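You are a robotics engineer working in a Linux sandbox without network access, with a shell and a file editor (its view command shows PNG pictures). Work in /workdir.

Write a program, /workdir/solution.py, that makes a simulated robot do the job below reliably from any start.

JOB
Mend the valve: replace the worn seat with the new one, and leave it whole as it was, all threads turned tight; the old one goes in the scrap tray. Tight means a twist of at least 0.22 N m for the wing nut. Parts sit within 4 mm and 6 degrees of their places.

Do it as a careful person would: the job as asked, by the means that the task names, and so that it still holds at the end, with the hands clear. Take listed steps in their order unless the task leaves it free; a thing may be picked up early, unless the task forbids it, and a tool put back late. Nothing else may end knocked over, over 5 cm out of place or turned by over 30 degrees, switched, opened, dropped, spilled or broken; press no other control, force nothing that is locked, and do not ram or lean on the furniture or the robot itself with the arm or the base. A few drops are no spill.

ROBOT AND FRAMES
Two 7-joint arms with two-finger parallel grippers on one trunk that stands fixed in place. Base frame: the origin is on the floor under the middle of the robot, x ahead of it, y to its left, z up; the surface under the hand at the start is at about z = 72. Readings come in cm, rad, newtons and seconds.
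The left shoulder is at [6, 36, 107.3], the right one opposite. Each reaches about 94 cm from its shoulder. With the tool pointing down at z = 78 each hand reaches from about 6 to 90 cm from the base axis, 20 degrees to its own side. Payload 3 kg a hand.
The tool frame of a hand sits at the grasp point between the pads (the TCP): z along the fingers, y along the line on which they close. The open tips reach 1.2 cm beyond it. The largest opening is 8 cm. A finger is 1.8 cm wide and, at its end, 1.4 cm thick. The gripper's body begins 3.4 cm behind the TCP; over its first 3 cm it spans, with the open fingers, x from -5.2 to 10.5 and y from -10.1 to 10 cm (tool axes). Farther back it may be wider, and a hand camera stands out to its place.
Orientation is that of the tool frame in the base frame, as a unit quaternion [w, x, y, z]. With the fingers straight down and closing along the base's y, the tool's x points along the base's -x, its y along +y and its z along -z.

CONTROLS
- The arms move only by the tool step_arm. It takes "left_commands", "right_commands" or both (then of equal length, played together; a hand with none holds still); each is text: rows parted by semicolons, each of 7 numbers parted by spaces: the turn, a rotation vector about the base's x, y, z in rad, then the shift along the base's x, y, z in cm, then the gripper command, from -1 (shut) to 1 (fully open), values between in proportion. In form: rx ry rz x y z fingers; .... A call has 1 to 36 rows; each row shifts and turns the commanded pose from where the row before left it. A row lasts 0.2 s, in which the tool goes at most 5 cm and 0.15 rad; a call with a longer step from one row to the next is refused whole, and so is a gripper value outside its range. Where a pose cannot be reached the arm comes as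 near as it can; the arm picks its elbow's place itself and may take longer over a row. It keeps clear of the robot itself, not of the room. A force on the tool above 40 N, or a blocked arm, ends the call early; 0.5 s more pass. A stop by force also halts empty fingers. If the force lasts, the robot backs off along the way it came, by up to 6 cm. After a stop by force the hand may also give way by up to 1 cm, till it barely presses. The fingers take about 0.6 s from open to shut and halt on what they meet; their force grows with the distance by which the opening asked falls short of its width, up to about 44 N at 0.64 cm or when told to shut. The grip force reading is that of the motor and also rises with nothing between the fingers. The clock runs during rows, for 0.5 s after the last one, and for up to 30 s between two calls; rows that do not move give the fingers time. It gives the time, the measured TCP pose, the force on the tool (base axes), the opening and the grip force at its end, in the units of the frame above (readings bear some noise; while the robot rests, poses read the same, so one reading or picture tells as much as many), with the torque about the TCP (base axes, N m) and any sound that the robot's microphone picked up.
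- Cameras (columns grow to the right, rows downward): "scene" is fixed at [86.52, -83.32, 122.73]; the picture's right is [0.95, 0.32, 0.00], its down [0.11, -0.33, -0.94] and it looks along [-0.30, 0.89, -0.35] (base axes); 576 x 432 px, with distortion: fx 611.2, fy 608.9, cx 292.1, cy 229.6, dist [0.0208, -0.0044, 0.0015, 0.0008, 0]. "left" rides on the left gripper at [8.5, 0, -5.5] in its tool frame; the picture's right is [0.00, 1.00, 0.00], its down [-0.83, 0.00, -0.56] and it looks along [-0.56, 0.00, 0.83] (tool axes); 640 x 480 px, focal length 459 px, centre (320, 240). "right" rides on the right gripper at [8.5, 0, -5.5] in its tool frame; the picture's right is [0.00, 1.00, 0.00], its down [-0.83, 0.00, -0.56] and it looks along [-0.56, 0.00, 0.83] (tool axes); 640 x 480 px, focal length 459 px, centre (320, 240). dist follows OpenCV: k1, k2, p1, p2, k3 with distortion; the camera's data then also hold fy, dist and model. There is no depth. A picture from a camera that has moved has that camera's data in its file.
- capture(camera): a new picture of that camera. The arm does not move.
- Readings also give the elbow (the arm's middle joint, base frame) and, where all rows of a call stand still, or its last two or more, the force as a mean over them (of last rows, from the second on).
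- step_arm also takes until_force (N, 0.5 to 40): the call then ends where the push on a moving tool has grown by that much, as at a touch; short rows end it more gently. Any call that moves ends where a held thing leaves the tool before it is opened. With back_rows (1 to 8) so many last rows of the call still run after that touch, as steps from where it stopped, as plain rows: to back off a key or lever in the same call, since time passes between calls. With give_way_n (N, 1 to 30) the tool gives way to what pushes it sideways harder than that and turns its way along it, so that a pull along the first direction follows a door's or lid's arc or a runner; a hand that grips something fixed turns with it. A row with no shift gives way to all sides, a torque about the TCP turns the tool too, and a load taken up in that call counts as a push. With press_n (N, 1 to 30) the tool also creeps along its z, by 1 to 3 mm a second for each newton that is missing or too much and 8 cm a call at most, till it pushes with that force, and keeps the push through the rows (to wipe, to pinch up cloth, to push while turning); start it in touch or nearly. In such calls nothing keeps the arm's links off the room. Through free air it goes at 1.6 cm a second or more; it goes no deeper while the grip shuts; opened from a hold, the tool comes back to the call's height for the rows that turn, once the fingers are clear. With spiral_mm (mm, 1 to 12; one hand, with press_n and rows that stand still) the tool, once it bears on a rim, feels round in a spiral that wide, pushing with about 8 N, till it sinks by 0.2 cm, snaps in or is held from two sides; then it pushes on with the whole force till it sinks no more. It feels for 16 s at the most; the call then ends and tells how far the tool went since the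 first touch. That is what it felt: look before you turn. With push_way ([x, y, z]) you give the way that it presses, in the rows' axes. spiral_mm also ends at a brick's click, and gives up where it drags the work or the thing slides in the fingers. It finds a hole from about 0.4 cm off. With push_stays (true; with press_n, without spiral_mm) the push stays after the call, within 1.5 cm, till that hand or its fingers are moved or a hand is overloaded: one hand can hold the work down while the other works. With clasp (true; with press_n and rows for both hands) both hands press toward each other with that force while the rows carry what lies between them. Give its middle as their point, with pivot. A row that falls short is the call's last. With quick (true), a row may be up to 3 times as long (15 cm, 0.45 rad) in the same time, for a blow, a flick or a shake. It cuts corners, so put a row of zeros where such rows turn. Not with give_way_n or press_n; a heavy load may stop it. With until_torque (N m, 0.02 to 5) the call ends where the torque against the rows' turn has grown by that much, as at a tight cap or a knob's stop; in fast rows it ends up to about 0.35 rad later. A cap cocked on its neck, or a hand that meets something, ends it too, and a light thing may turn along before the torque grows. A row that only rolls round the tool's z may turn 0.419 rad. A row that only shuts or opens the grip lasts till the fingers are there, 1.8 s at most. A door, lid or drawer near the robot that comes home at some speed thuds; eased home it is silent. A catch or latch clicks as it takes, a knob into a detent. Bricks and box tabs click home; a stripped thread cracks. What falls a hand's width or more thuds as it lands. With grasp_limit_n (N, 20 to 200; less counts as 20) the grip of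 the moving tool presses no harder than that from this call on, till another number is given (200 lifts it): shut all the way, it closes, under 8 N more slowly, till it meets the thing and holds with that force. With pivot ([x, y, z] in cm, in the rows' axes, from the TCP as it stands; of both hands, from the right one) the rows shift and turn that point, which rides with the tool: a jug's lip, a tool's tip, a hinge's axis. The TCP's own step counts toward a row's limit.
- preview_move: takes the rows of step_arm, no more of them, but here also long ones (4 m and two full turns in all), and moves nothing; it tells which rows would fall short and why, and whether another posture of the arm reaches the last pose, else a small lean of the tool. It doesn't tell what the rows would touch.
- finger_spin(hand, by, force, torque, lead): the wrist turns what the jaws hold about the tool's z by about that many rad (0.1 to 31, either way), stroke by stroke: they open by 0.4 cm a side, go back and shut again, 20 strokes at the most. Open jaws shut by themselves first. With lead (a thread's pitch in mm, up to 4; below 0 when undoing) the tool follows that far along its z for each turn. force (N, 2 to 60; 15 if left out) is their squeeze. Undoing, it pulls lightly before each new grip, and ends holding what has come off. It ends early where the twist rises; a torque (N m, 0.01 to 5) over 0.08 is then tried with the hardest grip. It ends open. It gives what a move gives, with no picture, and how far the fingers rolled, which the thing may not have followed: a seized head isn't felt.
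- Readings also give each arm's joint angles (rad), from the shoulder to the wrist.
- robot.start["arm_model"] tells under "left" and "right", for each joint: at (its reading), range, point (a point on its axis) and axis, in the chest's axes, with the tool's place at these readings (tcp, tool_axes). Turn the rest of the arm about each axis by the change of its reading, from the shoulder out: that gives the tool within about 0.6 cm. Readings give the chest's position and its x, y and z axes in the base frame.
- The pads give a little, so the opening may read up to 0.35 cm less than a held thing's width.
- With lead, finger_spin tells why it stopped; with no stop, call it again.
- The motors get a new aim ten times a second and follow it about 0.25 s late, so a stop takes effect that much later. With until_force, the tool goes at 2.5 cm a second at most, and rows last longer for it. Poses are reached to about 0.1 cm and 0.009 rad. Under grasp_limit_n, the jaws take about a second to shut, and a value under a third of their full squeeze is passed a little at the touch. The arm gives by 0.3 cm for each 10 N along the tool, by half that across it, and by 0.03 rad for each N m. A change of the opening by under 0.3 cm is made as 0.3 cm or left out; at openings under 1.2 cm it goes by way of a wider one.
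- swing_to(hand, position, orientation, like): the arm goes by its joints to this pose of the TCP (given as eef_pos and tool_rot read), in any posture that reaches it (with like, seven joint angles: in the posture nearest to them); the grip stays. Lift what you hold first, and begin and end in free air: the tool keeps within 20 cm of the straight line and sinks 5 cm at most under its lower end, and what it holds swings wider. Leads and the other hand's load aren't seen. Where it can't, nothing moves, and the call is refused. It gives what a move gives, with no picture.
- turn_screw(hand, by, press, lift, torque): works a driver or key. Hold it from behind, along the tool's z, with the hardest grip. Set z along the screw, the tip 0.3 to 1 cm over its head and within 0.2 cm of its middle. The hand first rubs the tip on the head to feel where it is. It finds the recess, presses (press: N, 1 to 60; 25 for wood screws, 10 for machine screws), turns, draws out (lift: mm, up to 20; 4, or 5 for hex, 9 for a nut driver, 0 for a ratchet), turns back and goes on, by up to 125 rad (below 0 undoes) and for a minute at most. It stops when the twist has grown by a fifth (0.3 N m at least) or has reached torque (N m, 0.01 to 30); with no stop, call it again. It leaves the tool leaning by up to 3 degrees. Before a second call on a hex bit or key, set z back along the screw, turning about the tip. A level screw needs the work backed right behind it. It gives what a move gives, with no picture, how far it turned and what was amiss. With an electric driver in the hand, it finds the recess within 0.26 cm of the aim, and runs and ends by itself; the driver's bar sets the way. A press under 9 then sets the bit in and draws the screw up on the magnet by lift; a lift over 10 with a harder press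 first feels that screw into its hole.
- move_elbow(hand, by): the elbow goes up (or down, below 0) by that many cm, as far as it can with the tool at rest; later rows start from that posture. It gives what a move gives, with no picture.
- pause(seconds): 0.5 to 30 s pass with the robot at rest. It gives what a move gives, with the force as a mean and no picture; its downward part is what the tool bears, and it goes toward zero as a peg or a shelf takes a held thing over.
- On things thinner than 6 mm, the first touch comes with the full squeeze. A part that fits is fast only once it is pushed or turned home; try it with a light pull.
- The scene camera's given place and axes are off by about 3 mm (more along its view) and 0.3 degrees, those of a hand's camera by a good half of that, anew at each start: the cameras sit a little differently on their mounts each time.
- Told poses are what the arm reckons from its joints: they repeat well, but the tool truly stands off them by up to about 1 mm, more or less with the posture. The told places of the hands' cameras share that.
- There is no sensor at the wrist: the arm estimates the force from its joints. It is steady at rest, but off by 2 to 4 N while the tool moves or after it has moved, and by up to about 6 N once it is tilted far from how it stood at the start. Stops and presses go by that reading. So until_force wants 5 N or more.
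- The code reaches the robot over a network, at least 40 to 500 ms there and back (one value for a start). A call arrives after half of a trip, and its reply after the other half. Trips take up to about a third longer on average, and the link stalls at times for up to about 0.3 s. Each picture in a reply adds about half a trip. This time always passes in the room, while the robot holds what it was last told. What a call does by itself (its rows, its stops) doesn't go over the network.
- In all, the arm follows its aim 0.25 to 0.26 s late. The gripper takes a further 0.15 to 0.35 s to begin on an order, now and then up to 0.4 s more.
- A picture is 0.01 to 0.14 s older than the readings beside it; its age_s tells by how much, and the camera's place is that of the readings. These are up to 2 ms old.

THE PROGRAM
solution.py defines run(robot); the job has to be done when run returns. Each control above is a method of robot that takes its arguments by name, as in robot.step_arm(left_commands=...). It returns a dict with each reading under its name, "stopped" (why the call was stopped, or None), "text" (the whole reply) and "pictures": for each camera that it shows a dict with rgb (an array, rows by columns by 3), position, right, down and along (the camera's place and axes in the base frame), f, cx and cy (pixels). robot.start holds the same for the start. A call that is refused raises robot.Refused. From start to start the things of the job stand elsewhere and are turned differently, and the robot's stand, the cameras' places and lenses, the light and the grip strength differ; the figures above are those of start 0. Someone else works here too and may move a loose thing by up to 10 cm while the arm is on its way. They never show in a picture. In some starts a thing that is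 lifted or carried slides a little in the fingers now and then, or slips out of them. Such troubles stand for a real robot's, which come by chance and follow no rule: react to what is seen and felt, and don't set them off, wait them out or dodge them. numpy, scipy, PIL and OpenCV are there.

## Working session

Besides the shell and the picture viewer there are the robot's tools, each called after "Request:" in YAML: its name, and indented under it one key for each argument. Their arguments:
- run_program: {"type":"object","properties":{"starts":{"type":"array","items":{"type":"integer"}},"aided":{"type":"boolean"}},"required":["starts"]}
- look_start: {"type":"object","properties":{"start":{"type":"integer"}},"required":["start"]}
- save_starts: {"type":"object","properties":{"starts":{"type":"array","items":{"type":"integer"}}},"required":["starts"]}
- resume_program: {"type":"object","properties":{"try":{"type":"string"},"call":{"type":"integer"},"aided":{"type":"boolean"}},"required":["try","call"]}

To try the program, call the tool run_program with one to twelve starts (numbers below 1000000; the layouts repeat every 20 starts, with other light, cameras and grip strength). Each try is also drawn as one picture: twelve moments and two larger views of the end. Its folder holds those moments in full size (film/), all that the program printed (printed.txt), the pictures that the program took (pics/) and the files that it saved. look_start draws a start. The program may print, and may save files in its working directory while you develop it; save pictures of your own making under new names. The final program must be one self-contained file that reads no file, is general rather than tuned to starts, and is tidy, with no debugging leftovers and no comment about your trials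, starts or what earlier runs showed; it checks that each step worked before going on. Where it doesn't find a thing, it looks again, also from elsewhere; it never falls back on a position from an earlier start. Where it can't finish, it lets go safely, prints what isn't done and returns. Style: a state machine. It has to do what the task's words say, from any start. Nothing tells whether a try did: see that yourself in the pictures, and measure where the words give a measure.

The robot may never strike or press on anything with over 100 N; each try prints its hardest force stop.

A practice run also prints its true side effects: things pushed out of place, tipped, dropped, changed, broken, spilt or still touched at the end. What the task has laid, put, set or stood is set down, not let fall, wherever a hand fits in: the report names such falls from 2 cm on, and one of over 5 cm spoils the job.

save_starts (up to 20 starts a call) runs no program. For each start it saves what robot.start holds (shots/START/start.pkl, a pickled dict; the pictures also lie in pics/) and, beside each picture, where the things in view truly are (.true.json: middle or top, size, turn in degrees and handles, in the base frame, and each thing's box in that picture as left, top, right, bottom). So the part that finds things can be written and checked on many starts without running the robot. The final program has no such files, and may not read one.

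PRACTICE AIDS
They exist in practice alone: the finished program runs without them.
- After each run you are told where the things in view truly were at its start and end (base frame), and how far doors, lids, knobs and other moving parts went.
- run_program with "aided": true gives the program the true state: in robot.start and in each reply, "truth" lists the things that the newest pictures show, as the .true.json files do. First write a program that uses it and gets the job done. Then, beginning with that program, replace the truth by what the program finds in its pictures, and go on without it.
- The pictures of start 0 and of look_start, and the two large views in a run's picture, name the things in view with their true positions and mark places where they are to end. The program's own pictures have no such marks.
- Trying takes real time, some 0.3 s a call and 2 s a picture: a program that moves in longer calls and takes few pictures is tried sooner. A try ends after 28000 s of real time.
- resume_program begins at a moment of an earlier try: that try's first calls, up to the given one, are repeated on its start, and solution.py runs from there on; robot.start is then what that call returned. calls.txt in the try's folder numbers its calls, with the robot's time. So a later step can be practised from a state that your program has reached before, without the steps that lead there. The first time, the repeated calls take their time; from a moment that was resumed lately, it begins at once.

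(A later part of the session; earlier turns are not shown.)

```bash
cd /workdir && cut -c1-190 runs/012_start0/trace.txt | head -150
```

```text
== c0 t0 find_valve  
    search c0 1 shots 0.62 [67.31, -16.24, 71.99] yaw135 tilt0.0
      c1 t2 l n2  p[51.2, 16.26, 109.97] err[-0.02, 0.0, -0.03] roll1.20 w8.00 F[0.0, -1.0, 0.0] M-0.11
      c2 t4 l n6  p[39.95, 36.04, 109.95] err[-0.06, 0.04, -0.05] roll0.78 w8.00 F[-1.0, -1.0, -0.0] M0.00
== c2 t4 survey  
      c3 t6 r n8  p[62.06, -37.03, 103.57] err[0.01, 0.04, 0.01] roll0.02 w8.00 F[2.0, 0.0, 0.0] M0.15
      c5 t8 r n7  p[75.49, -23.65, 103.57] err[0.01, -0.03, 0.01] roll-0.17 w8.00 F[1.0, -1.0, -0.0] M0.21
      c7 t11 r n9  p[57.09, -5.28, 103.53] err[0.01, -0.03, -0.03] roll-0.54 w8.00 F[0.0, -2.0, -0.0] M-0.03
      c9 t14 r n7  p[43.72, -18.72, 103.52] err[0.07, -0.02, -0.04] roll-0.43 w8.00 F[2.0, -0.0, -0.0] M0.09
    search c10 1 shots 0.65 [67.07, -14.84, 71.99] yaw135 tilt0.0
    search c10 3 shots 0.89 [51.66, 6.97, 72.07] yaw116 tilt0.0
    search c10 1 shots 0.77 [56.33, -5.73, 72.07] yaw-0 tilt0.0
    leaflet [79.58, -4.21, 72.08] yaw-48 tilt0.0
== c10 t14 measure  
      c11 t21 r n19  p[69.02, -14.87, 93.2] err[0.17, 0.01, 0.13] roll2.06 w8.00 F[0.0, -0.0, 1.0] M0.08
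      c13 t25 r n15  p[66.38, -16.47, 93.16] err[0.14, 0.1, 0.09] roll0.02 w8.00 F[1.0, -1.0, 0.0] M0.09
      c15 t29 r n15  p[66.13, -13.32, 93.18] err[0.18, 0.15, 0.11] roll-2.08 w8.00 F[0.0, -0.0, 1.0] M0.13
    calibrate 0.86 [67.13, -14.88, 72.03] yaw-45 tilt0.0 cal [0.0, 0.06, 0.04] [-0.0012, -0.0014, -0.001]
== c16 t29 choose  
== c16 t29 locate second wing nut bench
      c17 t32 r n3  p[71.99, -19.48, 91.66] err[0.2, 0.07, 0.08] roll-1.82 w3.16 F[-0.0, 0.0, 1.0] M0.05
    sight c18 second wing nut 0.70 [71.79, -19.56, 83.13] yaw-45 tilt0.0 d[0.0, -0.01, 0.0] [([62.4, -10.1, 84.3], -45.0, 0), ([71.8, -19.4, 84.3], -45.0, 0)]
== c18 t32 grasp second wing nut bench
      c19 t33 r n1  p[71.99, -19.47, 91.66] err[0.2, 0.08, 0.08] roll-1.82 w3.16 F[-0.0, 0.0, 1.0] M0.05
      c20 t34 r n2  p[72.01, -19.45, 88.67] err[0.22, 0.1, 0.09] roll-1.82 w3.16 F[0.0, -0.0, 0.0] M0.17
      c21 t35 r n1  p[71.74, -19.57, 88.51] err[-0.05, -0.02, -0.07] roll-1.82 w3.16 F[1.0, -0.0, 0.0] M0.11
      c22 t40 r n23 {'until_force': 6.0} p[71.78, -19.5, 84.29] err[-0.01, 0.05, -0.0] roll-1.82 w3.16 F[0.0, -0.0, 2.0] M0.13 STOP
    calibrate 0.86 [67.13, -14.88, 72.0] yaw-45 tilt0.0 cal [0.0, 0.04, 0.07] [-0.0012, -0.0014, -0.001]
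      c23 t41 r n1  p[71.77, -19.52, 84.53] err[-0.02, 0.03, -0.02] roll-1.82 w3.16 F[1.0, -1.0, 1.0] M0.11
      c24 t42 r n2  p[71.79, -19.51, 84.53] err[-0.0, 0.04, -0.02] roll-1.82 w1.71 F[0.0, -1.0, 2.0] M0.08
== c24 t42 unscrew second wing nut bench
      c25 t45 r n10  p[71.69, -19.5, 84.58] err[-0.1, 0.05, -0.05] roll1.98 w1.71 F[-4.0, 1.0, -0.0] M-0.02
      c26 t50 r n15  p[71.79, -19.49, 84.65] err[-0.0, 0.06, 0.02] roll-1.17 w1.71 F[-1.0, 2.0, 0.0] M0.14
      c27 t52 r n9  p[71.69, -19.47, 84.69] err[-0.1, 0.08, 0.0] roll1.97 w1.71 F[-3.0, 1.0, 0.0] M0.06
      c28 t57 r n15  p[71.83, -19.49, 84.78] err[0.04, 0.06, 0.09] roll-1.17 w1.71 F[1.0, 1.0, 1.0] M0.05
      c29 t60 r n9  p[71.68, -19.44, 84.85] err[-0.11, 0.11, 0.1] roll1.97 w1.71 F[-2.0, 0.0, 1.0] M0.06
      c30 t64 r n15  p[71.85, -19.49, 84.88] err[0.06, 0.06, 0.13] roll-1.18 w1.71 F[0.0, 1.0, 1.0] M0.16
      c31 t67 r n9  p[71.67, -19.47, 84.92] err[-0.12, 0.08, 0.11] roll1.97 w1.71 F[-4.0, 1.0, 1.0] M0.11
      c32 t72 r n15  p[71.8, -19.5, 84.92] err[0.01, 0.05, 0.11] roll-1.18 w1.71 F[0.0, 1.0, 1.0] M0.08
      c33 t74 r n9  p[71.7, -19.48, 84.96] err[-0.09, 0.07, 0.08] roll1.97 w1.71 F[-6.0, 0.0, 1.0] M0.14
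      c34 t79 r n15  p[71.83, -19.49, 85.01] err[0.04, 0.06, 0.13] roll-1.18 w1.71 F[1.0, 1.0, 0.0] M0.12
      c35 t82 r n9  p[71.65, -19.47, 85.05] err[-0.14, 0.08, 0.11] roll1.97 w1.71 F[-5.0, 0.0, 2.0] M-0.08
      c36 t87 r n15  p[71.79, -19.5, 85.12] err[-0.0, 0.05, 0.18] roll-1.17 w1.71 F[-1.0, 1.0, 0.0] M0.07
      c37 t89 r n9  p[71.7, -19.46, 85.18] err[-0.09, 0.09, 0.18] roll1.97 w1.71 F[-5.0, 1.0, 1.0] M0.10
      c38 t90 r n2  p[71.7, -19.46, 85.18] err[-0.09, 0.09, -0.22] roll1.97 w1.71 F[-2.0, 2.0, -7.0] M0.08
      c39 t91 r n1  p[71.7, -19.46, 85.18] err[-0.09, 0.09, 0.18] roll1.97 w1.71 F[-5.0, 1.0, 1.0] M0.08
      c40 t96 r n15  p[71.79, -19.48, 85.21] err[-0.0, 0.07, 0.21] roll-1.17 w1.71 F[-0.0, -0.0, -0.0] M0.17
      c41 t99 r n9  p[71.7, -19.46, 85.28] err[-0.09, 0.09, 0.22] roll1.97 w1.71 F[-6.0, 1.0, 1.0] M0.06
      c42 t100 r n2  p[71.7, -19.46, 85.28] err[-0.09, 0.09, -0.18] roll1.97 w1.71 F[-2.0, 2.0, -7.0] M0.06
      c43 t101 r n1  p[71.7, -19.46, 85.28] err[-0.09, 0.09, 0.22] roll1.97 w1.71 F[-5.0, 1.0, 0.0] M0.07
      c44 t106 r n15  p[71.86, -19.5, 85.3] err[0.07, 0.05, 0.24] roll-1.18 w1.71 F[-1.0, 1.0, 0.0] M0.16
      c45 t108 r n9  p[71.65, -19.44, 85.35] err[-0.14, 0.11, 0.22] roll1.97 w1.71 F[-4.0, 2.0, 1.0] M0.17
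      c46 t110 r n2  p[71.65, -19.44, 85.35] err[-0.14, 0.11, -0.18] roll1.97 w1.71 F[-1.0, 2.0, -7.0] M0.18
      c47 t110 r n1  p[71.65, -19.44, 85.35] err[-0.14, 0.11, 0.22] roll1.97 w1.71 F[-4.0, 1.0, 1.0] M0.17
      c48 t116 r n15  p[71.82, -19.49, 85.33] err[0.03, 0.06, 0.2] roll-1.18 w1.71 F[0.0, 0.0, 1.0] M0.00
      c49 t118 r n9  p[71.7, -19.43, 85.38] err[-0.09, 0.12, 0.19] roll1.97 w1.71 F[-4.0, 1.0, -1.0] M-0.02
      c50 t119 r n2  p[71.7, -19.43, 85.38] err[-0.09, 0.12, -0.21] roll1.97 w1.71 F[-1.0, 2.0, -8.0] M-0.05
      c51 t120 r n1  p[71.7, -19.43, 85.38] err[-0.09, 0.12, 0.19] roll1.97 w1.71 F[-4.0, 1.0, -1.0] M-0.05
      c52 t125 r n15  p[71.8, -19.48, 85.44] err[0.01, 0.07, 0.25] roll-1.17 w1.71 F[0.0, 0.0, 0.0] M0.01
      c53 t128 r n9  p[71.7, -19.47, 85.49] err[-0.09, 0.08, 0.24] roll1.97 w1.71 F[-4.0, 1.0, 0.0] M0.07
      c54 t129 r n2  p[71.7, -19.47, 85.49] err[-0.09, 0.08, -0.16] roll1.97 w1.71 F[-1.0, 2.0, -6.0] M0.05
      c55 t130 r n1  p[71.7, -19.47, 85.49] err[-0.09, 0.08, 0.24] roll1.97 w1.71 F[-3.0, 2.0, 0.0] M0.05
      c56 t135 r n15  p[71.86, -19.5, 85.55] err[0.07, 0.05, 0.3] roll-1.18 w1.71 F[1.0, 0.0, -1.0] M0.17
      c57 t137 r n9  p[71.71, -19.48, 85.62] err[-0.08, 0.07, 0.31] roll1.97 w1.71 F[-3.0, -0.0, -1.0] M-0.02
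      c58 t138 r n2  p[71.86, -19.53, 86.03] err[0.07, 0.02, 0.32] roll1.97 w1.71 F[-0.0, -2.0, -2.0] M-0.01
== c58 t138 lift second wing nut bench
      c59 t140 r n7 {'until_force': 15.0} p[71.8, -19.56, 88.55] err[0.01, -0.01, 0.34] roll1.97 w1.71 F[0.0, -2.0, -2.0] M-0.08
== c59 t140 carry second wing nut bench
      c60 t144 r n12  p[57.24, -25.5, 81.21] err[0.04, 0.03, 0.37] roll2.18 w1.71 F[0.0, -2.0, 0.0] M0.22
    hold c61 second wing nut 0.70 [0.08, 0.09, 1.75] d[0.15, 0.09, -0.02] rot[-0.3, 0.6, -2.6] [([62.4, -10.1, 84.3], -45.0, 0), ([57.3, -25.5, 80.7], 6.0, 0)]
      c62 t145 r n1  p[57.1, -25.49, 81.18] err[0.03, -0.04, 0.36] roll2.14 w1.71 F[0.0, -2.0, 1.0] M0.17
== c62 t145 lower second wing nut bench
      c63 t146 r n2  p[57.12, -25.48, 77.35] err[0.05, -0.03, 0.33] roll2.14 w1.71 F[1.0, 0.0, -1.0] M0.22
      c64 t150 r n18 {'until_force': 6.0} p[57.14, -25.46, 73.8] err[0.07, -0.01, -0.0] roll2.14 w1.71 F[2.0, -1.0, 2.0] M0.12 STOP
== c64 t150 release second wing nut bench
      c65 t152 r n2  p[57.14, -25.46, 73.8] err[0.07, -0.01, -0.0] roll2.14 w3.10 F[2.0, -1.0, 2.0] M0.13
      c66 t154 r n5 {'until_force': 15.0} p[57.1, -25.49, 75.79] err[0.03, -0.04, -0.01] roll2.14 w3.10 F[-0.0, -2.0, -1.0] M0.10
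      c67 t155 r n2  p[57.11, -25.43, 80.82] err[0.04, 0.02, 0.02] roll2.14 w3.10 F[-0.0, -2.0, -2.0] M0.08
    sight c68 second wing nut 0.67 [57.29, -25.5, 72.06] yaw2 tilt0.0 d[0.08, 0.04, -0.01] [([62.4, -10.1, 84.3], -45.0, 0), ([57.2, -25.4, 73.2], 3.0, 0)]
== c68 t155 choose second wing nut bench
== c68 t155 locate first wing nut bench
      c69 t163 r n36  p[62.63, -10.07, 91.58] err[0.16, 0.14, 0.03] roll-2.00 w3.10 F[-0.0, -1.0, 0.0] M0.07
    sight c70 first wing nut 0.60 [62.47, -10.23, 83.11] yaw-46 tilt0.0 d[-0.0, -0.02, 0.01] [([62.4, -10.1, 84.3], -45.0, 0), ([57.2, -25.4, 73.2], 3.0, 0)]
== c70 t163 grasp first wing nut bench
      c71 t164 r n1  p[62.64, -10.1, 91.58] err[0.17, 0.11, 0.03] roll-2.02 w3.10 F[0.0, -1.0, 0.0] M0.01
      c72 t166 r n2  p[62.59, -10.11, 88.57] err[0.12, 0.1, 0.02] roll-2.02 w3.10 F[-2.0, -1.0, -1.0] M0.08
      c73 t166 r n1  p[62.48, -10.13, 88.54] err[0.01, 0.08, -0.01] roll-2.02 w3.10 F[-1.0, -1.0, -1.0] M0.16
      c74 t169 r n10 {'until_force': 8.0} p[62.53, -10.21, 84.57] err[0.06, 0.0, 0.02] roll-2.02 w3.10 F[-2.0, -1.0, 1.0] M0.16
      c75 t171 r n2  p[62.5, -10.23, 84.57] err[0.03, -0.02, 0.02] roll-2.02 w1.71 F[-3.0, -3.0, 1.0] M0.18
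== c75 t171 unscrew first wing nut bench
      c76 t174 r n11  p[62.3, -10.15, 84.64] err[-0.17, 0.06, 0.01] roll1.97 w1.71 F[-8.0, -2.0, 0.0] M0.09
      c77 t178 r n15  p[62.5, -10.13, 84.67] err[0.03, 0.08, 0.04] roll-1.17 w1.71 F[0.0, -0.0, -1.0] M0.11
      c78 t181 r n9  p[62.32, -10.14, 84.72] err[-0.15, 0.07, 0.03] roll1.97 w1.71 F[-5.0, 1.0, 1.0] M0.13
      c79 t186 r n15  p[62.53, -10.15, 84.68] err[0.06, 0.06, -0.01] roll-1.17 w1.71 F[-1.0, 1.0, -1.0] M0.05
      c80 t188 r n9  p[62.31, -10.12, 84.73] err[-0.16, 0.09, -0.02] roll1.97 w1.71 F[-6.0, -2.0, -1.0] M0.05
      c81 t193 r n15  p[62.5, -10.15, 84.82] err[0.03, 0.06, 0.07] roll-1.17 w1.71 F[0.0, 0.0, 1.0] M0.14
      c82 t196 r n9  p[62.32, -10.14, 84.87] err[-0.15, 0.07, 0.05] roll1.97 w1.71 F[-6.0, -1.0, -1.0] M0.08
      c83 t201 r n15  p[62.55, -10.14, 84.93] err[0.08, 0.07, 0.11] roll-1.17 w1.71 F[-0.0, 1.0, 1.0] M0.21
      c84 t203 r n9  p[62.26, -10.14, 85.02] err[-0.21, 0.07, 0.14] roll1.96 w1.71 F[-7.0, -1.0, 1.0] M0.14
      c85 t208 r n15  p[62.5, -10.12, 85.03] err[0.03, 0.09, 0.15] roll-1.17 w1.71 F[0.0, -0.0, 0.0] M0.10
      c86 t211 r n9  p[62.34, -10.14, 85.1] err[-0.13, 0.07, 0.16] roll1.97 w1.71 F[-4.0, 1.0, 1.0] M0.14
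      c87 t216 r n15  p[62.51, -10.14, 85.08] err[0.04, 0.07, 0.14] roll-1.17 w1.71 F[-1.0, 0.0, 1.0] M0.25
      c88 t218 r n9  p[62.34, -10.13, 85.16] err[-0.13, 0.08, 0.16] roll1.97 w1.71 F[-7.0, -1.0, 1.0] M0.07
      c89 t220 r n2  p[62.34, -10.13, 85.16] err[-0.13, 0.08, -0.24] roll1.98 w1.71 F[-4.0, 2.0, -8.0] M0.07
      c90 t220 r n1  p[62.34, -10.13, 85.16] err[-0.13, 0.08, 0.16] roll1.98 w1.71 F[-6.0, -0.0, 1.0] M0.08
      c91 t225 r n15  p[62.52, -10.13, 85.19] err[0.05, 0.08, 0.19] roll-1.18 w1.71 F[-1.0, 2.0, 1.0] M0.15
      c92 t228 r n9  p[62.32, -10.15, 85.27] err[-0.15, 0.06, 0.2] roll1.98 w1.71 F[-7.0, -1.0, 1.0] M0.16
      c93 t229 r n2  p[62.32, -10.15, 85.27] err[-0.15, 0.06, -0.2] roll1.97 w1.71 F[-4.0, 1.0, -8.0] M0.13
      c94 t230 r n1  p[62.32, -10.14, 85.27] err[-0.15, 0.07, 0.2] roll1.97 w1.71 F[-6.0, -0.0, 1.0] M0.13
      c95 t235 r n15  p[62.47, -10.14, 85.25] err[0.0, 0.07, 0.18] roll-1.17 w1.71 F[0.0, -0.0, 1.0] M0.14
      c96 t237 r n9  p[62.37, -10.12, 85.31] err[-0.1, 0.09, 0.18] roll1.97 w1.71 F[-4.0, 1.0, -0.0] M0.06
      c97 t238 r n2  p[62.37, -10.12, 85.31] err[-0.1, 0.09, -0.22] roll1.97 w1.71 F[-2.0, 3.0, -7.0] M0.03
      c98 t239 r n1  p[62.37, -10.12, 85.31] err[-0.1, 0.09, 0.18] roll1.97 w1.71 F[-4.0, 1.0, -0.0] M0.02
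      c99 t244 r n15  p[62.52, -10.14, 85.38] err[0.05, 0.07, 0.25] roll-1.17 w1.71 F[1.0, -0.0, 1.0] M0.05
      c100 t247 r n9  p[62.34, -10.12, 85.45] err[-0.13, 0.09, 0.26] roll1.97 w1.71 F[-7.0, -2.0, -1.0] M0.16
      c101 t248 r n2  p[62.35, -10.13, 85.45] err[-0.12, 0.08, -0.14] roll1.97 w1.67 F[-4.0, 0.0, -10.0] M0.12
      c102 t249 r n1  p[62.35, -10.13, 85.45] err[-0.12, 0.08, 0.26] roll1.97 w1.67 F[-7.0, -2.0, -1.0] M0.12
      c103 t254 r n15  p[62.5, -10.15, 85.4] err[0.03, 0.06, 0.21] roll-1.18 w1.67 F[2.0, 2.0, 0.0] M0.13
      c104 t256 r n9  p[62.33, -10.13, 85.45] err[-0.14, 0.08, 0.2] roll1.97 w1.67 F[-4.0, 0.0, -1.0] M0.03
      c105 t257 r n2  p[62.33, -10.13, 85.45] err[-0.14, 0.08, -0.2] roll1.97 w1.67 F[-4.0, 2.0, -9.0] M-0.02
      c106 t258 r n1  p[62.33, -10.13, 85.45] err[-0.14, 0.08, 0.2] roll1.97 w1.67 F[-7.0, -0.0, -1.0] M-0.04
      c107 t263 r n15  p[62.46, -10.12, 85.6] err[-0.01, 0.09, 0.35] roll-1.17 w1.67 F[1.0, 1.0, 1.0] M-0.03
      c108 t265 r n9  p[62.41, -10.15, 85.66] err[-0.06, 0.06, 0.34] roll1.97 w1.67 F[-3.0, 1.0, 0.0] M0.07
      c109 t267 r n2  p[62.52, -10.23, 86.01] err[0.05, -0.02, 0.29] roll1.97 w1.67 F[-0.0, -0.0, -1.0] M0.03
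== c109 t267 lift first wing nut bench
      c110 t269 r n7 {'until_force': 15.0} p[62.53, -10.17, 88.51] err[0.06, 0.04, 0.29] roll1.97 w1.67 F[1.0, -2.0, -1.0] M-0.03
== c110 t269 carry first wing nut bench
      c111 t272 r n11  p[50.9, -19.12, 81.11] err[0.08, 0.06, 0.3] roll1.86 w1.67 F[0.0, -1.0, 2.0] M0.05
    hold c112 first wing nut 0.68 [0.13, 0.08, 1.72] d[0.17, 0.09, -0.02] rot[-0.6, 1.0, -6.4] [([51.0, -19.1, 80.6], 0.0, 0), ([57.2, -25.4, 73.2], 3.0, 0)]
      c113 t274 r n1  p[50.72, -19.06, 81.09] err[0.02, 0.02, 0.29] roll1.75 w1.67 F[0.0, -1.0, -1.0] M0.29
== c113 t274 lower first wing nut bench
      c114 t275 r n2  p[50.72, -18.98, 77.3] err[0.02, 0.1, 0.3] roll1.75 w1.67 F[-0.0, -1.0, 0.0] M0.10
      c115 t276 r n1  p[50.73, -19.09, 77.11] err[0.03, -0.01, 0.11] roll1.75 w1.67 F[1.0, -1.0, -0.0] M0.15
      c116 t280 r n18 {'until_force': 6.0} p[50.75, -19.11, 73.8] err[0.05, -0.03, -0.0] roll1.75 w1.67 F[-0.0, -1.0, 0.0] M0.20 STOP
== c116 t280 release first wing nut bench
      c117 t281 r n2  p[50.75, -19.11, 73.8] err[0.05, -0.03, -0.0] roll1.75 w3.07 F[-0.0, -1.0, -0.0] M0.19
      c118 t283 r n5 {'until_force': 15.0} p[50.7, -19.11, 75.78] err[0.0, -0.03, -0.02] roll1.75 w3.07 F[-0.0, -0.0, -2.0] M-0.11
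      c119 t284 r n2  p[50.71, -19.15, 80.8] err[0.01, -0.07, -0.0] roll1.75 w3.07 F[0.0, 0.0, -0.0] M-0.01
    sight c120 first wing nut 0.63 [50.84, -19.16, 72.06] yaw-8 tilt0.0 d[0.01, 0.04, -0.01] [([50.8, -19.1, 73.2], -7.0, 0), ([57.2, -25.4, 73.2], 3.0, 0)]
== c120 t284 choose first wing nut bench
== c120 t284 locate cover bench
      c121 t290 r n23  p[67.2, -14.96, 92.75] err[0.07, -0.08, -0.05] roll-0.34 w4.87 F[0.0, -2.0, 0.0] M0.04
    sight c122 cover 0.89 [67.12, -14.86, 82.3] yaw-45 tilt0.1 d[-0.01, 0.02, -0.0] [([67.1, -14.8, 84.9], -45.0, 0)]
== c122 t290 grasp cover bench
      c123 t291 r n1  p[67.19, -14.96, 92.76] err[0.07, -0.1, -0.04] roll-0.34 w4.87 F[0.0, -2.0, 0.0] M0.04
      c124 t292 r n2  p[67.16, -14.9, 89.81] err[0.04, -0.04, 0.01] roll-0.34 w4.87 F[-1.0, -0.0, 0.0] M-0.02
      c125 t295 r n10 {'until_force': 8.0} p[67.19, -14.91, 85.77] err[0.07, -0.05, -0.03] roll-0.34 w4.87 F[0.0, -1.0, 0.0] M0.16
      c126 t296 r n2  p[67.19, -14.9, 85.79] err[0.07, -0.04, -0.01] roll-0.33 w3.47 F[0.0, 0.0, 1.0] M0.25
== c126 t296 lift cover bench
      c127 t299 r n7 {'until_force': 15.0} p[67.15, -14.9, 88.31] err[0.03, -0.04, 0.01] roll-0.33 w3.47 F[1.0, -1.0, -3.0] M0.00
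```

View /workdir/runs/012_start0/film.png

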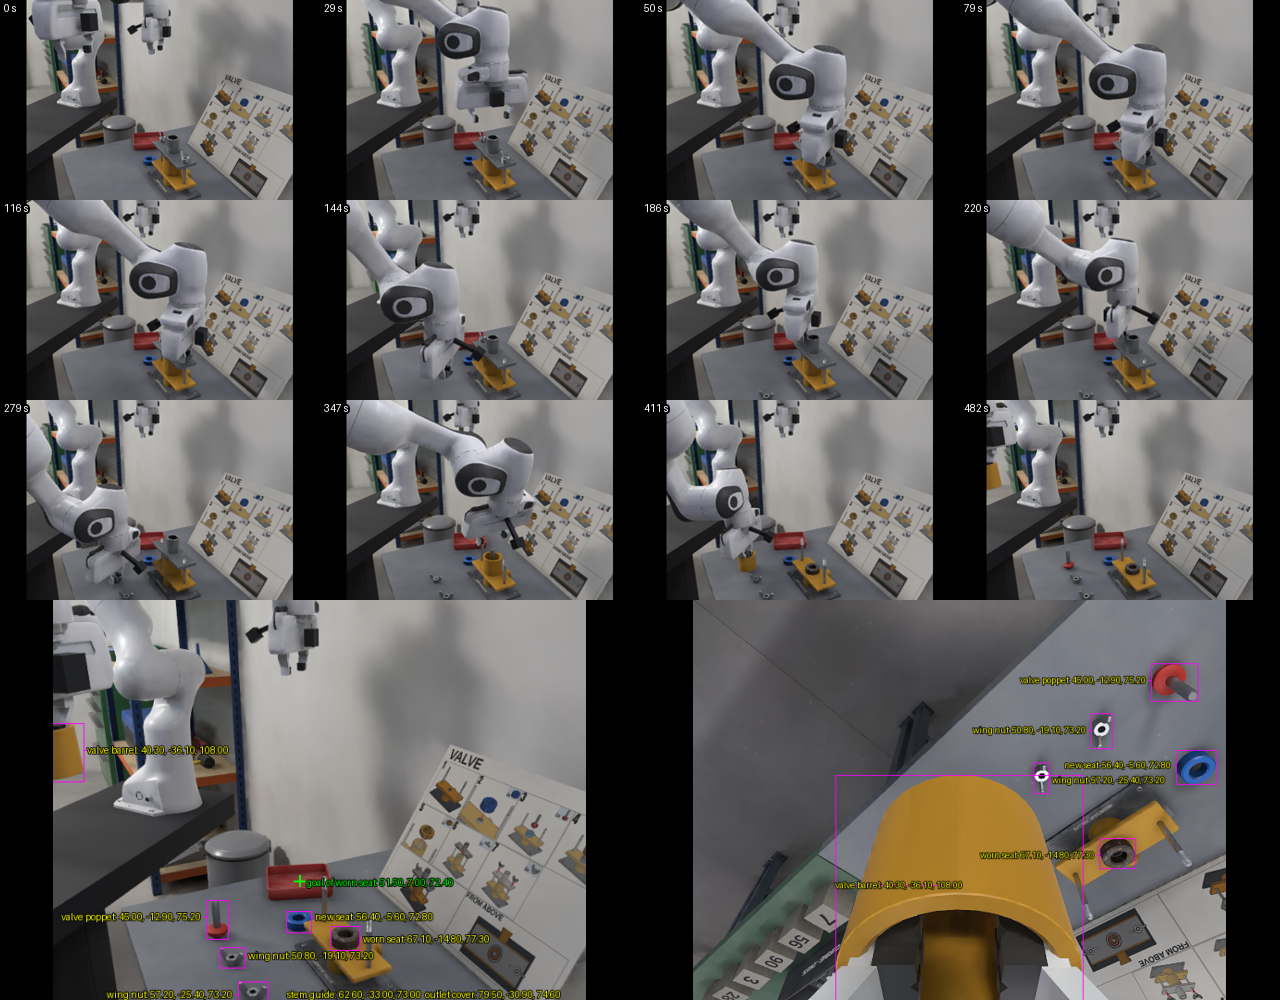

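```bash
cd /workdir && cut -c1-170 runs/012_start0/trace.txt | sed -n '151,275p' | sed 's/{.until_force.: /uf/; s/, /,/g'
```

```text
== c127 t299 carry cover bench
      c128 t304 r n18  p[79.4,-30.91,82.66] err[0.0,-0.08,0.1] roll1.49 w3.47 F[1.0,-0.0,-2.0] M0.08
    hold c129 cover 0.85 [0.09,0.04,3.47] d[0.06,0.03,-0.02] rot[-0.1,1.0,0.1] [([79.4,-30.9,81.8],45.0,0)]
      c130 t305 r n1  p[79.41,-30.8,82.59] err[-0.01,0.02,0.05] roll1.50 w3.47 F[1.0,-1.0,-2.0] M0.07
== c130 t305 lower cover bench
      c131 t306 r n2  p[79.46,-30.85,78.81] err[0.04,-0.03,0.07] roll1.50 w3.47 F[-0.0,0.0,-0.0] M0.20
      c132 t311 r n18 uf6.0} p[79.47,-30.93,75.55] err[0.05,-0.11,-0.0] roll1.50 w3.47 F[1.0,0.0,-1.0] M0.08 STOP
== c132 t311 release cover bench
      c133 t312 r n2  p[79.48,-30.92,75.54] err[0.06,-0.1,-0.01] roll1.50 w4.87 F[0.0,0.0,1.0] M0.10
      c134 t314 r n5 uf15.0} p[79.48,-30.86,77.51] err[0.06,-0.04,-0.04] roll1.49 w4.87 F[-1.0,-1.0,-1.0] M0.05
      c135 t315 r n2  p[79.46,-30.88,82.46] err[0.04,-0.06,-0.09] roll1.50 w4.87 F[1.0,-1.0,0.0] M0.22
    sight c136 cover 0.91 [79.52,-30.93,72.01] yaw44 tilt0.0 d[0.06,0.04,-0.06] [([79.5,-30.9,74.6],44.0,0)]
== c136 t315 choose cover bench
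== c136 t315 locate stem guide bench
      c137 t318 r n8  p[67.14,-14.93,89.86] err[0.01,-0.05,-0.01] roll1.49 w6.88 F[1.0,0.0,-0.0] M0.14
    sight c138 stem guide 0.81 [67.12,-14.86,80.99] yaw-44 tilt0.1 d[-0.01,0.02,-0.01] [([67.1,-14.8,82.0],-45.0,0)]
== c138 t318 grasp stem guide bench
      c139 t319 r n1  p[67.14,-14.94,89.86] err[0.02,-0.08,0.0] roll1.50 w6.88 F[1.0,0.0,-0.0] M0.09
      c140 t320 r n2  p[67.06,-14.93,86.88] err[-0.06,-0.07,0.02] roll1.50 w6.88 F[-0.0,1.0,1.0] M0.18
      c141 t321 r n1  p[67.17,-14.9,86.86] err[0.05,-0.04,0.0] roll1.50 w6.88 F[-1.0,1.0,1.0] M0.15
      c142 t324 r n10 uf8.0} p[67.16,-14.85,82.89] err[0.04,0.01,0.03] roll1.50 w6.88 F[1.0,-1.0,1.0] M0.15
      c143 t326 r n2  p[67.14,-14.87,82.89] err[0.02,-0.01,0.03] roll1.50 w5.36 F[2.0,-2.0,0.0] M0.06
== c143 t326 lift stem guide bench
      c144 t328 r n7 uf15.0} p[67.19,-14.9,85.33] err[0.07,-0.04,-0.03] roll1.50 w5.36 F[1.0,1.0,-3.0] M-0.11
== c144 t328 carry stem guide bench
      c145 t331 r n12  p[62.45,-32.97,80.96] err[-0.0,0.01,-0.01] roll1.42 w5.36 F[1.0,0.0,-2.0] M0.09
    hold c146 stem guide 0.80 [-0.18,0.01,1.94] d[-0.17,0.01,0.04] rot[-0.1,-0.4,-0.4] [([62.4,-32.8,80.1],-66.0,0)]
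      c147 t333 r n1  p[62.58,-33.16,80.94] err[0.03,-0.06,-0.07] roll1.42 w5.36 F[1.0,0.0,-2.0] M-0.03
== c147 t333 lower stem guide bench
      c148 t335 r n2  p[62.6,-33.08,77.14] err[0.05,0.02,-0.07] roll1.42 w5.36 F[2.0,-1.0,-0.0] M0.15
      c149 t338 r n18 uf6.0} p[62.62,-33.12,73.89] err[0.07,-0.02,-0.0] roll1.42 w5.36 F[-1.0,0.0,1.0] M0.28 STOP
== c149 t338 release stem guide bench
      c150 t340 r n2  p[62.62,-33.12,73.88] err[0.07,-0.02,-0.01] roll1.42 w6.85 F[-1.0,-0.0,1.0] M0.21
      c151 t342 r n5 uf15.0} p[62.6,-33.12,75.87] err[0.05,-0.02,-0.02] roll1.42 w6.85 F[0.0,-1.0,-2.0] M0.08
      c152 t343 r n2  p[62.57,-33.14,80.94] err[0.02,-0.04,0.05] roll1.42 w6.85 F[1.0,-1.0,-1.0] M0.01
    sight c153 stem guide 0.85 [62.61,-33.07,72.02] yaw-64 tilt0.0 d[0.11,-0.09,-0.05] [([62.6,-33.0,73.0],-66.0,0)]
== c153 t343 choose stem guide bench
== c153 t343 locate barrel bench
      c154 t347 r n13  p[67.1,-14.96,87.6] err[-0.03,-0.08,0.03] roll1.38 w6.85 F[0.0,-0.0,-0.0] M-0.08
    sight c155 barrel 0.84 [67.2,-14.89,76.49] yaw-45 tilt0.4 d[0.07,-0.01,-0.01] [([67.1,-14.8,79.0],-45.0,0)]
== c155 t347 grasp barrel bench
      c156 t348 r n1  p[67.2,-14.95,87.61] err[0.0,-0.06,0.05] roll1.38 w6.85 F[-0.0,-0.0,-0.0] M-0.04
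      c157 t349 r n2  p[67.18,-14.88,84.63] err[-0.02,0.01,0.07] roll1.39 w6.85 F[1.0,-1.0,1.0] M-0.02
      c158 t352 r n10 uf8.0} p[67.24,-14.93,80.57] err[0.04,-0.04,0.01] roll1.41 w6.85 F[-0.0,-1.0,1.0] M-0.03
      c159 t354 r n2  p[67.24,-14.95,80.58] err[0.04,-0.06,0.02] roll1.41 w5.55 F[-0.0,-1.0,1.0] M-0.01
== c159 t354 lift barrel bench
      c160 t356 r n7 uf15.0} p[67.2,-14.96,83.08] err[0.0,-0.07,0.02] roll1.40 w5.55 F[0.0,0.0,-2.0] M0.05
== c160 t356 carry barrel bench
      c161 t360 r n16  p[43.4,-11.84,83.17] err[-0.04,-0.06,0.01] roll1.54 w5.55 F[0.0,-0.0,-0.0] M0.28
    hold c162 barrel 0.92 [1.28,0.01,3.81] d[-0.07,0.01,-0.05] rot[-0.0,-0.9,0.1] [([43.2,-11.7,81.6],-25.0,1)]
      c163 t361 r n1  p[43.41,-11.83,83.14] err[-0.02,-0.06,0.05] roll1.54 w5.55 F[-0.0,0.0,-1.0] M0.18
== c163 t361 lower barrel bench
      c164 t362 r n2  p[43.44,-11.85,79.36] err[0.01,-0.08,0.07] roll1.56 w5.58 F[0.0,-0.0,-0.0] M0.09
      ! 165 ['stopped in row 1 (right hand): the held thing left the tool; the commanded pose is now the measured one']
      c165 t363 r n18 uf6.0} p[43.43,-11.86,79.27] err[-0.0,-0.09,-0.0] roll1.56 w0.90 F[0.0,0.0,-1.0] M0.18 STOP
Trouble: the barrel slipped out of the fingers.
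== c165 t363 back_off barrel bench
      c166 t365 r n2  p[43.45,-11.86,79.25] err[0.02,-0.09,-0.02] roll1.56 w6.91 F[1.0,0.0,-0.0] M0.10
      c167 t367 r n5 uf15.0} p[43.4,-11.84,81.29] err[-0.03,-0.07,0.02] roll1.54 w6.91 F[0.0,1.0,0.0] M0.04
      c168 t368 r n2  p[43.45,-11.86,86.3] err[0.02,-0.09,0.03] roll1.52 w6.91 F[1.0,-0.0,-1.0] M0.03
== c168 t368 choose barrel bench
== c168 t368 locate poppet bench
      c169 t370 r n9  p[67.05,-15.03,88.91] err[-0.08,-0.15,0.01] roll1.85 w2.54 F[-0.0,-0.0,-1.0] M0.10
    sight c170 poppet 0.89 [67.15,-14.88,77.3] yaw-45 tilt0.3 d[0.02,0.0,-0.0] [([67.1,-14.8,80.5],-45.0,0)]
== c170 t370 grasp poppet bench
      c171 t372 r n1  p[67.15,-15.01,88.94] err[-0.0,-0.13,0.04] roll1.85 w2.54 F[0.0,-0.0,-0.0] M0.08
      c172 t373 r n2  p[67.15,-14.98,85.85] err[-0.0,-0.1,-0.05] roll1.85 w2.54 F[0.0,-0.0,1.0] M0.23
      c173 t374 r n1  p[67.11,-14.94,85.93] err[-0.04,-0.06,0.03] roll1.85 w2.54 F[-0.0,-1.0,0.0] M0.07
      c174 t377 r n10 uf8.0} p[67.08,-14.85,82.01] err[-0.07,0.03,0.11] roll1.85 w2.54 F[0.0,-0.0,0.0] M0.06
      c175 t379 r n2  p[67.08,-14.85,82.01] err[-0.07,0.03,0.11] roll1.85 w1.12 F[0.0,-0.0,0.0] M0.09
== c175 t379 lift poppet bench
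      c176 t381 r n7 uf15.0} p[67.05,-14.92,84.49] err[-0.1,-0.04,0.09] roll1.85 w1.12 F[-0.0,-1.0,-2.0] M-0.10
== c176 t381 carry poppet bench
      c177 t384 r n12  p[44.18,-12.82,83.84] err[-0.17,-0.01,0.06] roll1.81 w1.12 F[-1.0,-0.0,-1.0] M0.10
    hold c178 poppet 0.87 [0.01,0.07,4.68] d[-0.04,0.05,-0.03] rot[-0.2,-0.2,0.5] [([44.2,-12.8,82.3],-36.0,0)]
      c179 t386 r n1  p[44.29,-12.79,83.87] err[-0.09,-0.02,0.12] roll1.82 w1.12 F[-1.0,-0.0,-1.0] M0.15
== c179 t386 lower poppet bench
      c180 t387 r n2  p[44.47,-12.7,80.68] err[0.09,0.07,0.73] roll1.82 w1.15 F[3.0,-3.0,21.0] M0.20
      c181 t388 r n1  p[44.61,-12.67,80.5] err[0.23,0.1,0.55] roll1.82 w1.15 F[5.0,-2.0,31.0] M0.09
      c182 t389 r n1  p[44.06,-12.91,78.93] err[-0.32,-0.14,-1.02] roll1.83 w1.12 F[-1.0,-0.0,-0.0] M0.08
Trouble: the right hand did not get through (out of reach).
== c182 t389 back_off poppet bench
      c183 t391 r n8 uf20.0} p[44.02,-12.95,82.02] err[-0.04,-0.04,0.09] roll1.82 w1.12 F[0.0,-1.0,-2.0] M0.07
== c183 t391 carry poppet bench
      c184 t392 r n1  p[44.31,-12.8,83.86] err[-0.07,-0.03,0.11] roll1.82 w1.12 F[-1.0,-0.0,-1.0] M0.03
    hold c185 poppet 0.82 [-0.83,0.03,4.26] d[-0.84,-0.04,-0.42] rot[0.2,-11.8,-0.3] [([44.1,-12.7,82.7],-36.0,11)]
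      c186 t394 r n2  p[44.3,-12.78,83.59] err[-0.03,0.02,0.18] roll1.74 w1.12 F[2.0,-1.0,-1.0] M0.19
== c186 t394 lower poppet bench
      c187 t395 r n2  p[44.29,-12.74,80.38] err[-0.04,0.06,0.77] roll1.73 w1.12 F[-2.0,-4.0,23.0] M0.01
      c188 t396 r n18 uf6.0} p[44.3,-12.72,80.39] err[0.0,0.0,0.0] roll1.73 w1.12 F[-0.0,-3.0,5.0] M0.16 STOP
Trouble: the poppet stopped 3.98 cm short of its place.
== c188 t396 back_off poppet bench
      c189 t398 r n8 uf20.0} p[44.32,-12.85,83.38] err[0.02,-0.13,-0.01] roll1.74 w1.12 F[0.0,-2.0,-3.0] M0.06
== c189 t398 carry poppet bench
      c190 t399 r n1  p[44.32,-12.82,83.46] err[-0.01,-0.02,0.05] roll1.73 w1.12 F[-1.0,-1.0,-2.0] M0.12
    hold c191 poppet 0.78 [-0.59,0.04,4.2] d[0.24,0.01,-0.05] rot[0.1,3.8,1.3] [([44.4,-12.8,82.4],-38.0,4)]
      c192 t400 r n1  p[44.41,-12.8,83.35] err[0.02,-0.05,0.04] roll1.79 w1.12 F[-1.0,-1.0,-1.0] M0.08
== c192 t400 lower poppet bench
      c193 t401 r n2  p[44.4,-12.74,80.25] err[0.01,0.01,0.74] roll1.78 w1.12 F[-1.0,-3.0,22.0] M0.07
      c194 t405 r n18 uf6.0} p[44.42,-12.85,76.49] err[0.03,-0.1,-0.0] roll1.77 w1.12 F[1.0,-1.0,2.0] M0.24 STOP
== c194 t405 release poppet bench
      c195 t411 r n2  p[44.4,-12.84,76.55] err[0.01,-0.09,0.06] roll1.78 w1.55 F[-0.0,-1.0,4.0] M0.16
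      c196 t413 r n5 uf15.0} p[44.36,-12.86,78.38] err[-0.03,-0.11,-0.11] roll1.78 w1.58 F[1.0,-1.0,-3.0] M0.10
      c197 t414 r n2  p[44.4,-12.82,83.43] err[0.01,-0.07,-0.06] roll1.79 w1.61 F[1.0,0.0,-1.0] M0.08
    sight c198 poppet 0.04 [44.99,-12.93,72.07] yaw-35 tilt0.0 d[0.57,0.01,-0.0] [([45.0,-12.9,75.2],-40.0,0)]
Trouble: the poppet does not show where it was put.
== c198 t414 back_off poppet bench
      c199 t415 r n2  p[44.39,-12.83,83.39] err[-0.0,-0.08,-0.1] roll1.79 w1.64 F[1.0,0.0,-1.0] M0.15
      c200 t417 r n5 uf15.0} p[44.37,-12.85,85.42] err[-0.02,-0.1,-0.07] roll1.79 w1.64 F[1.0,-1.0,-2.0] M0.02
      c201 t418 r n2  p[44.41,-12.86,90.48] err[0.02,-0.11,-0.01] roll1.80 w1.67 F[1.0,0.0,-3.0] M0.15
== c201 t418 choose poppet bench
== c201 t418 locate worn seat tray
      c202 t427 r n13  p[67.16,-15.06,84.9] err[0.03,-0.18,-0.02] roll1.85 w1.80 F[0.0,0.0,-1.0] M0.01
    sight c203 worn seat 0.29 [67.13,-14.87,76.5] yaw-45 tilt0.1 d[-0.0,0.01,0.0] [([67.1,-14.8,77.3],-45.0,0)]
Trouble: the worn seat does not show on the valve.
== c203 t427 back_off worn seat tray
      c204 t429 r n2  p[67.16,-15.05,84.89] err[0.03,-0.17,-0.03] roll1.85 w1.80 F[0.0,0.0,-0.0] M0.01
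      c205 t430 r n5 uf15.0} p[67.15,-15.08,86.91] err[0.02,-0.2,-0.01] roll1.85 w1.80 F[-0.0,-1.0,-2.0] M0.04
      c206 t431 r n2  p[67.16,-15.06,91.86] err[0.03,-0.18,-0.06] roll1.85 w1.83 F[-0.0,-0.0,-1.0] M0.06
== c206 t431 choose worn seat tray
== c206 t431 locate worn seat tray
      c207 t433 r n3  p[67.16,-14.97,84.91] err[0.03,-0.09,-0.01] roll1.85 w1.83 F[-0.0,-2.0,-0.0] M0.10
    sight c208 worn seat 0.30 [67.15,-14.87,76.5] yaw-45 tilt0.1 d[0.02,0.01,0.0] [([67.1,-14.8,77.3],-45.0,0)]
Trouble: the worn seat does not show on the valve.
== c208 t433 back_off worn seat tray
```

```bash
cd /workdir && ls runs/012_start0/ov*; cat dev/mont.py; cd runs/012_start0; python3 ../../dev/mont.py ../../tmp/m.jpg 3 0.62 ov*_c61.jpg ov*_c112.jpg ov*_c129.jpg ov*_c146.jpg ov*_c162.jpg ov*_c178.jpg ov*_c18.jpg ov*_c155.jpg ov*_c170.jpg
```

```text
runs/012_start0/ov001_c0.jpg
runs/012_start0/ov002_c10.jpg
runs/012_start0/ov003_c10.jpg
runs/012_start0/ov004_c10.jpg
runs/012_start0/ov005_c18.jpg
runs/012_start0/ov006_c61.jpg
runs/012_start0/ov007_c68.jpg
runs/012_start0/ov008_c70.jpg
runs/012_start0/ov009_c112.jpg
runs/012_start0/ov010_c120.jpg
runs/012_start0/ov011_c122.jpg
runs/012_start0/ov012_c129.jpg
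runs/012_start0/ov013_c136.jpg
runs/012_start0/ov014_c138.jpg
runs/012_start0/ov015_c146.jpg
runs/012_start0/ov016_c153.jpg
runs/012_start0/ov017_c155.jpg
runs/012_start0/ov018_c162.jpg
runs/012_start0/ov019_c170.jpg
runs/012_start0/ov020_c178.jpg
runs/012_start0/ov021_c185.jpg
runs/012_start0/ov022_c191.jpg
runs/012_start0/ov023_c198.jpg
runs/012_start0/ov024_c203.jpg
runs/012_start0/ov025_c208.jpg
runs/012_start0/ov026_c213.jpg
runs/012_start0/ov027_c218.jpg
runs/012_start0/ov028_c223.jpg
runs/012_start0/ov029_c228.jpg
runs/012_start0/ov030_c233.jpg
runs/012_start0/ov031_c238.jpg
runs/012_start0/ov032_c243.jpg
import sys, cv2, numpy as np, glob, os
# usage: mont.py out cols scale files...
out, cols, sc = sys.argv[1], int(sys.argv[2]), float(sys.argv[3])
ims=[]
for f in sys.argv[4:]:
    im=cv2.imread(f); im=cv2.resize(im,(int(640*sc),int(480*sc)),interpolation=cv2.INTER_CUBIC if sc>1 else cv2.INTER_AREA)
    cv2.putText(im,os.path.basename(f)[:-4],(5,18),0,0.55,(0,255,255),2); ims.append(im)
while len(ims)%cols: ims.append(ims[0]*0)
cv2.imwrite(out,np.vstack([np.hstack(ims[i:i+cols]) for i in range(0,len(ims),cols)]))
```

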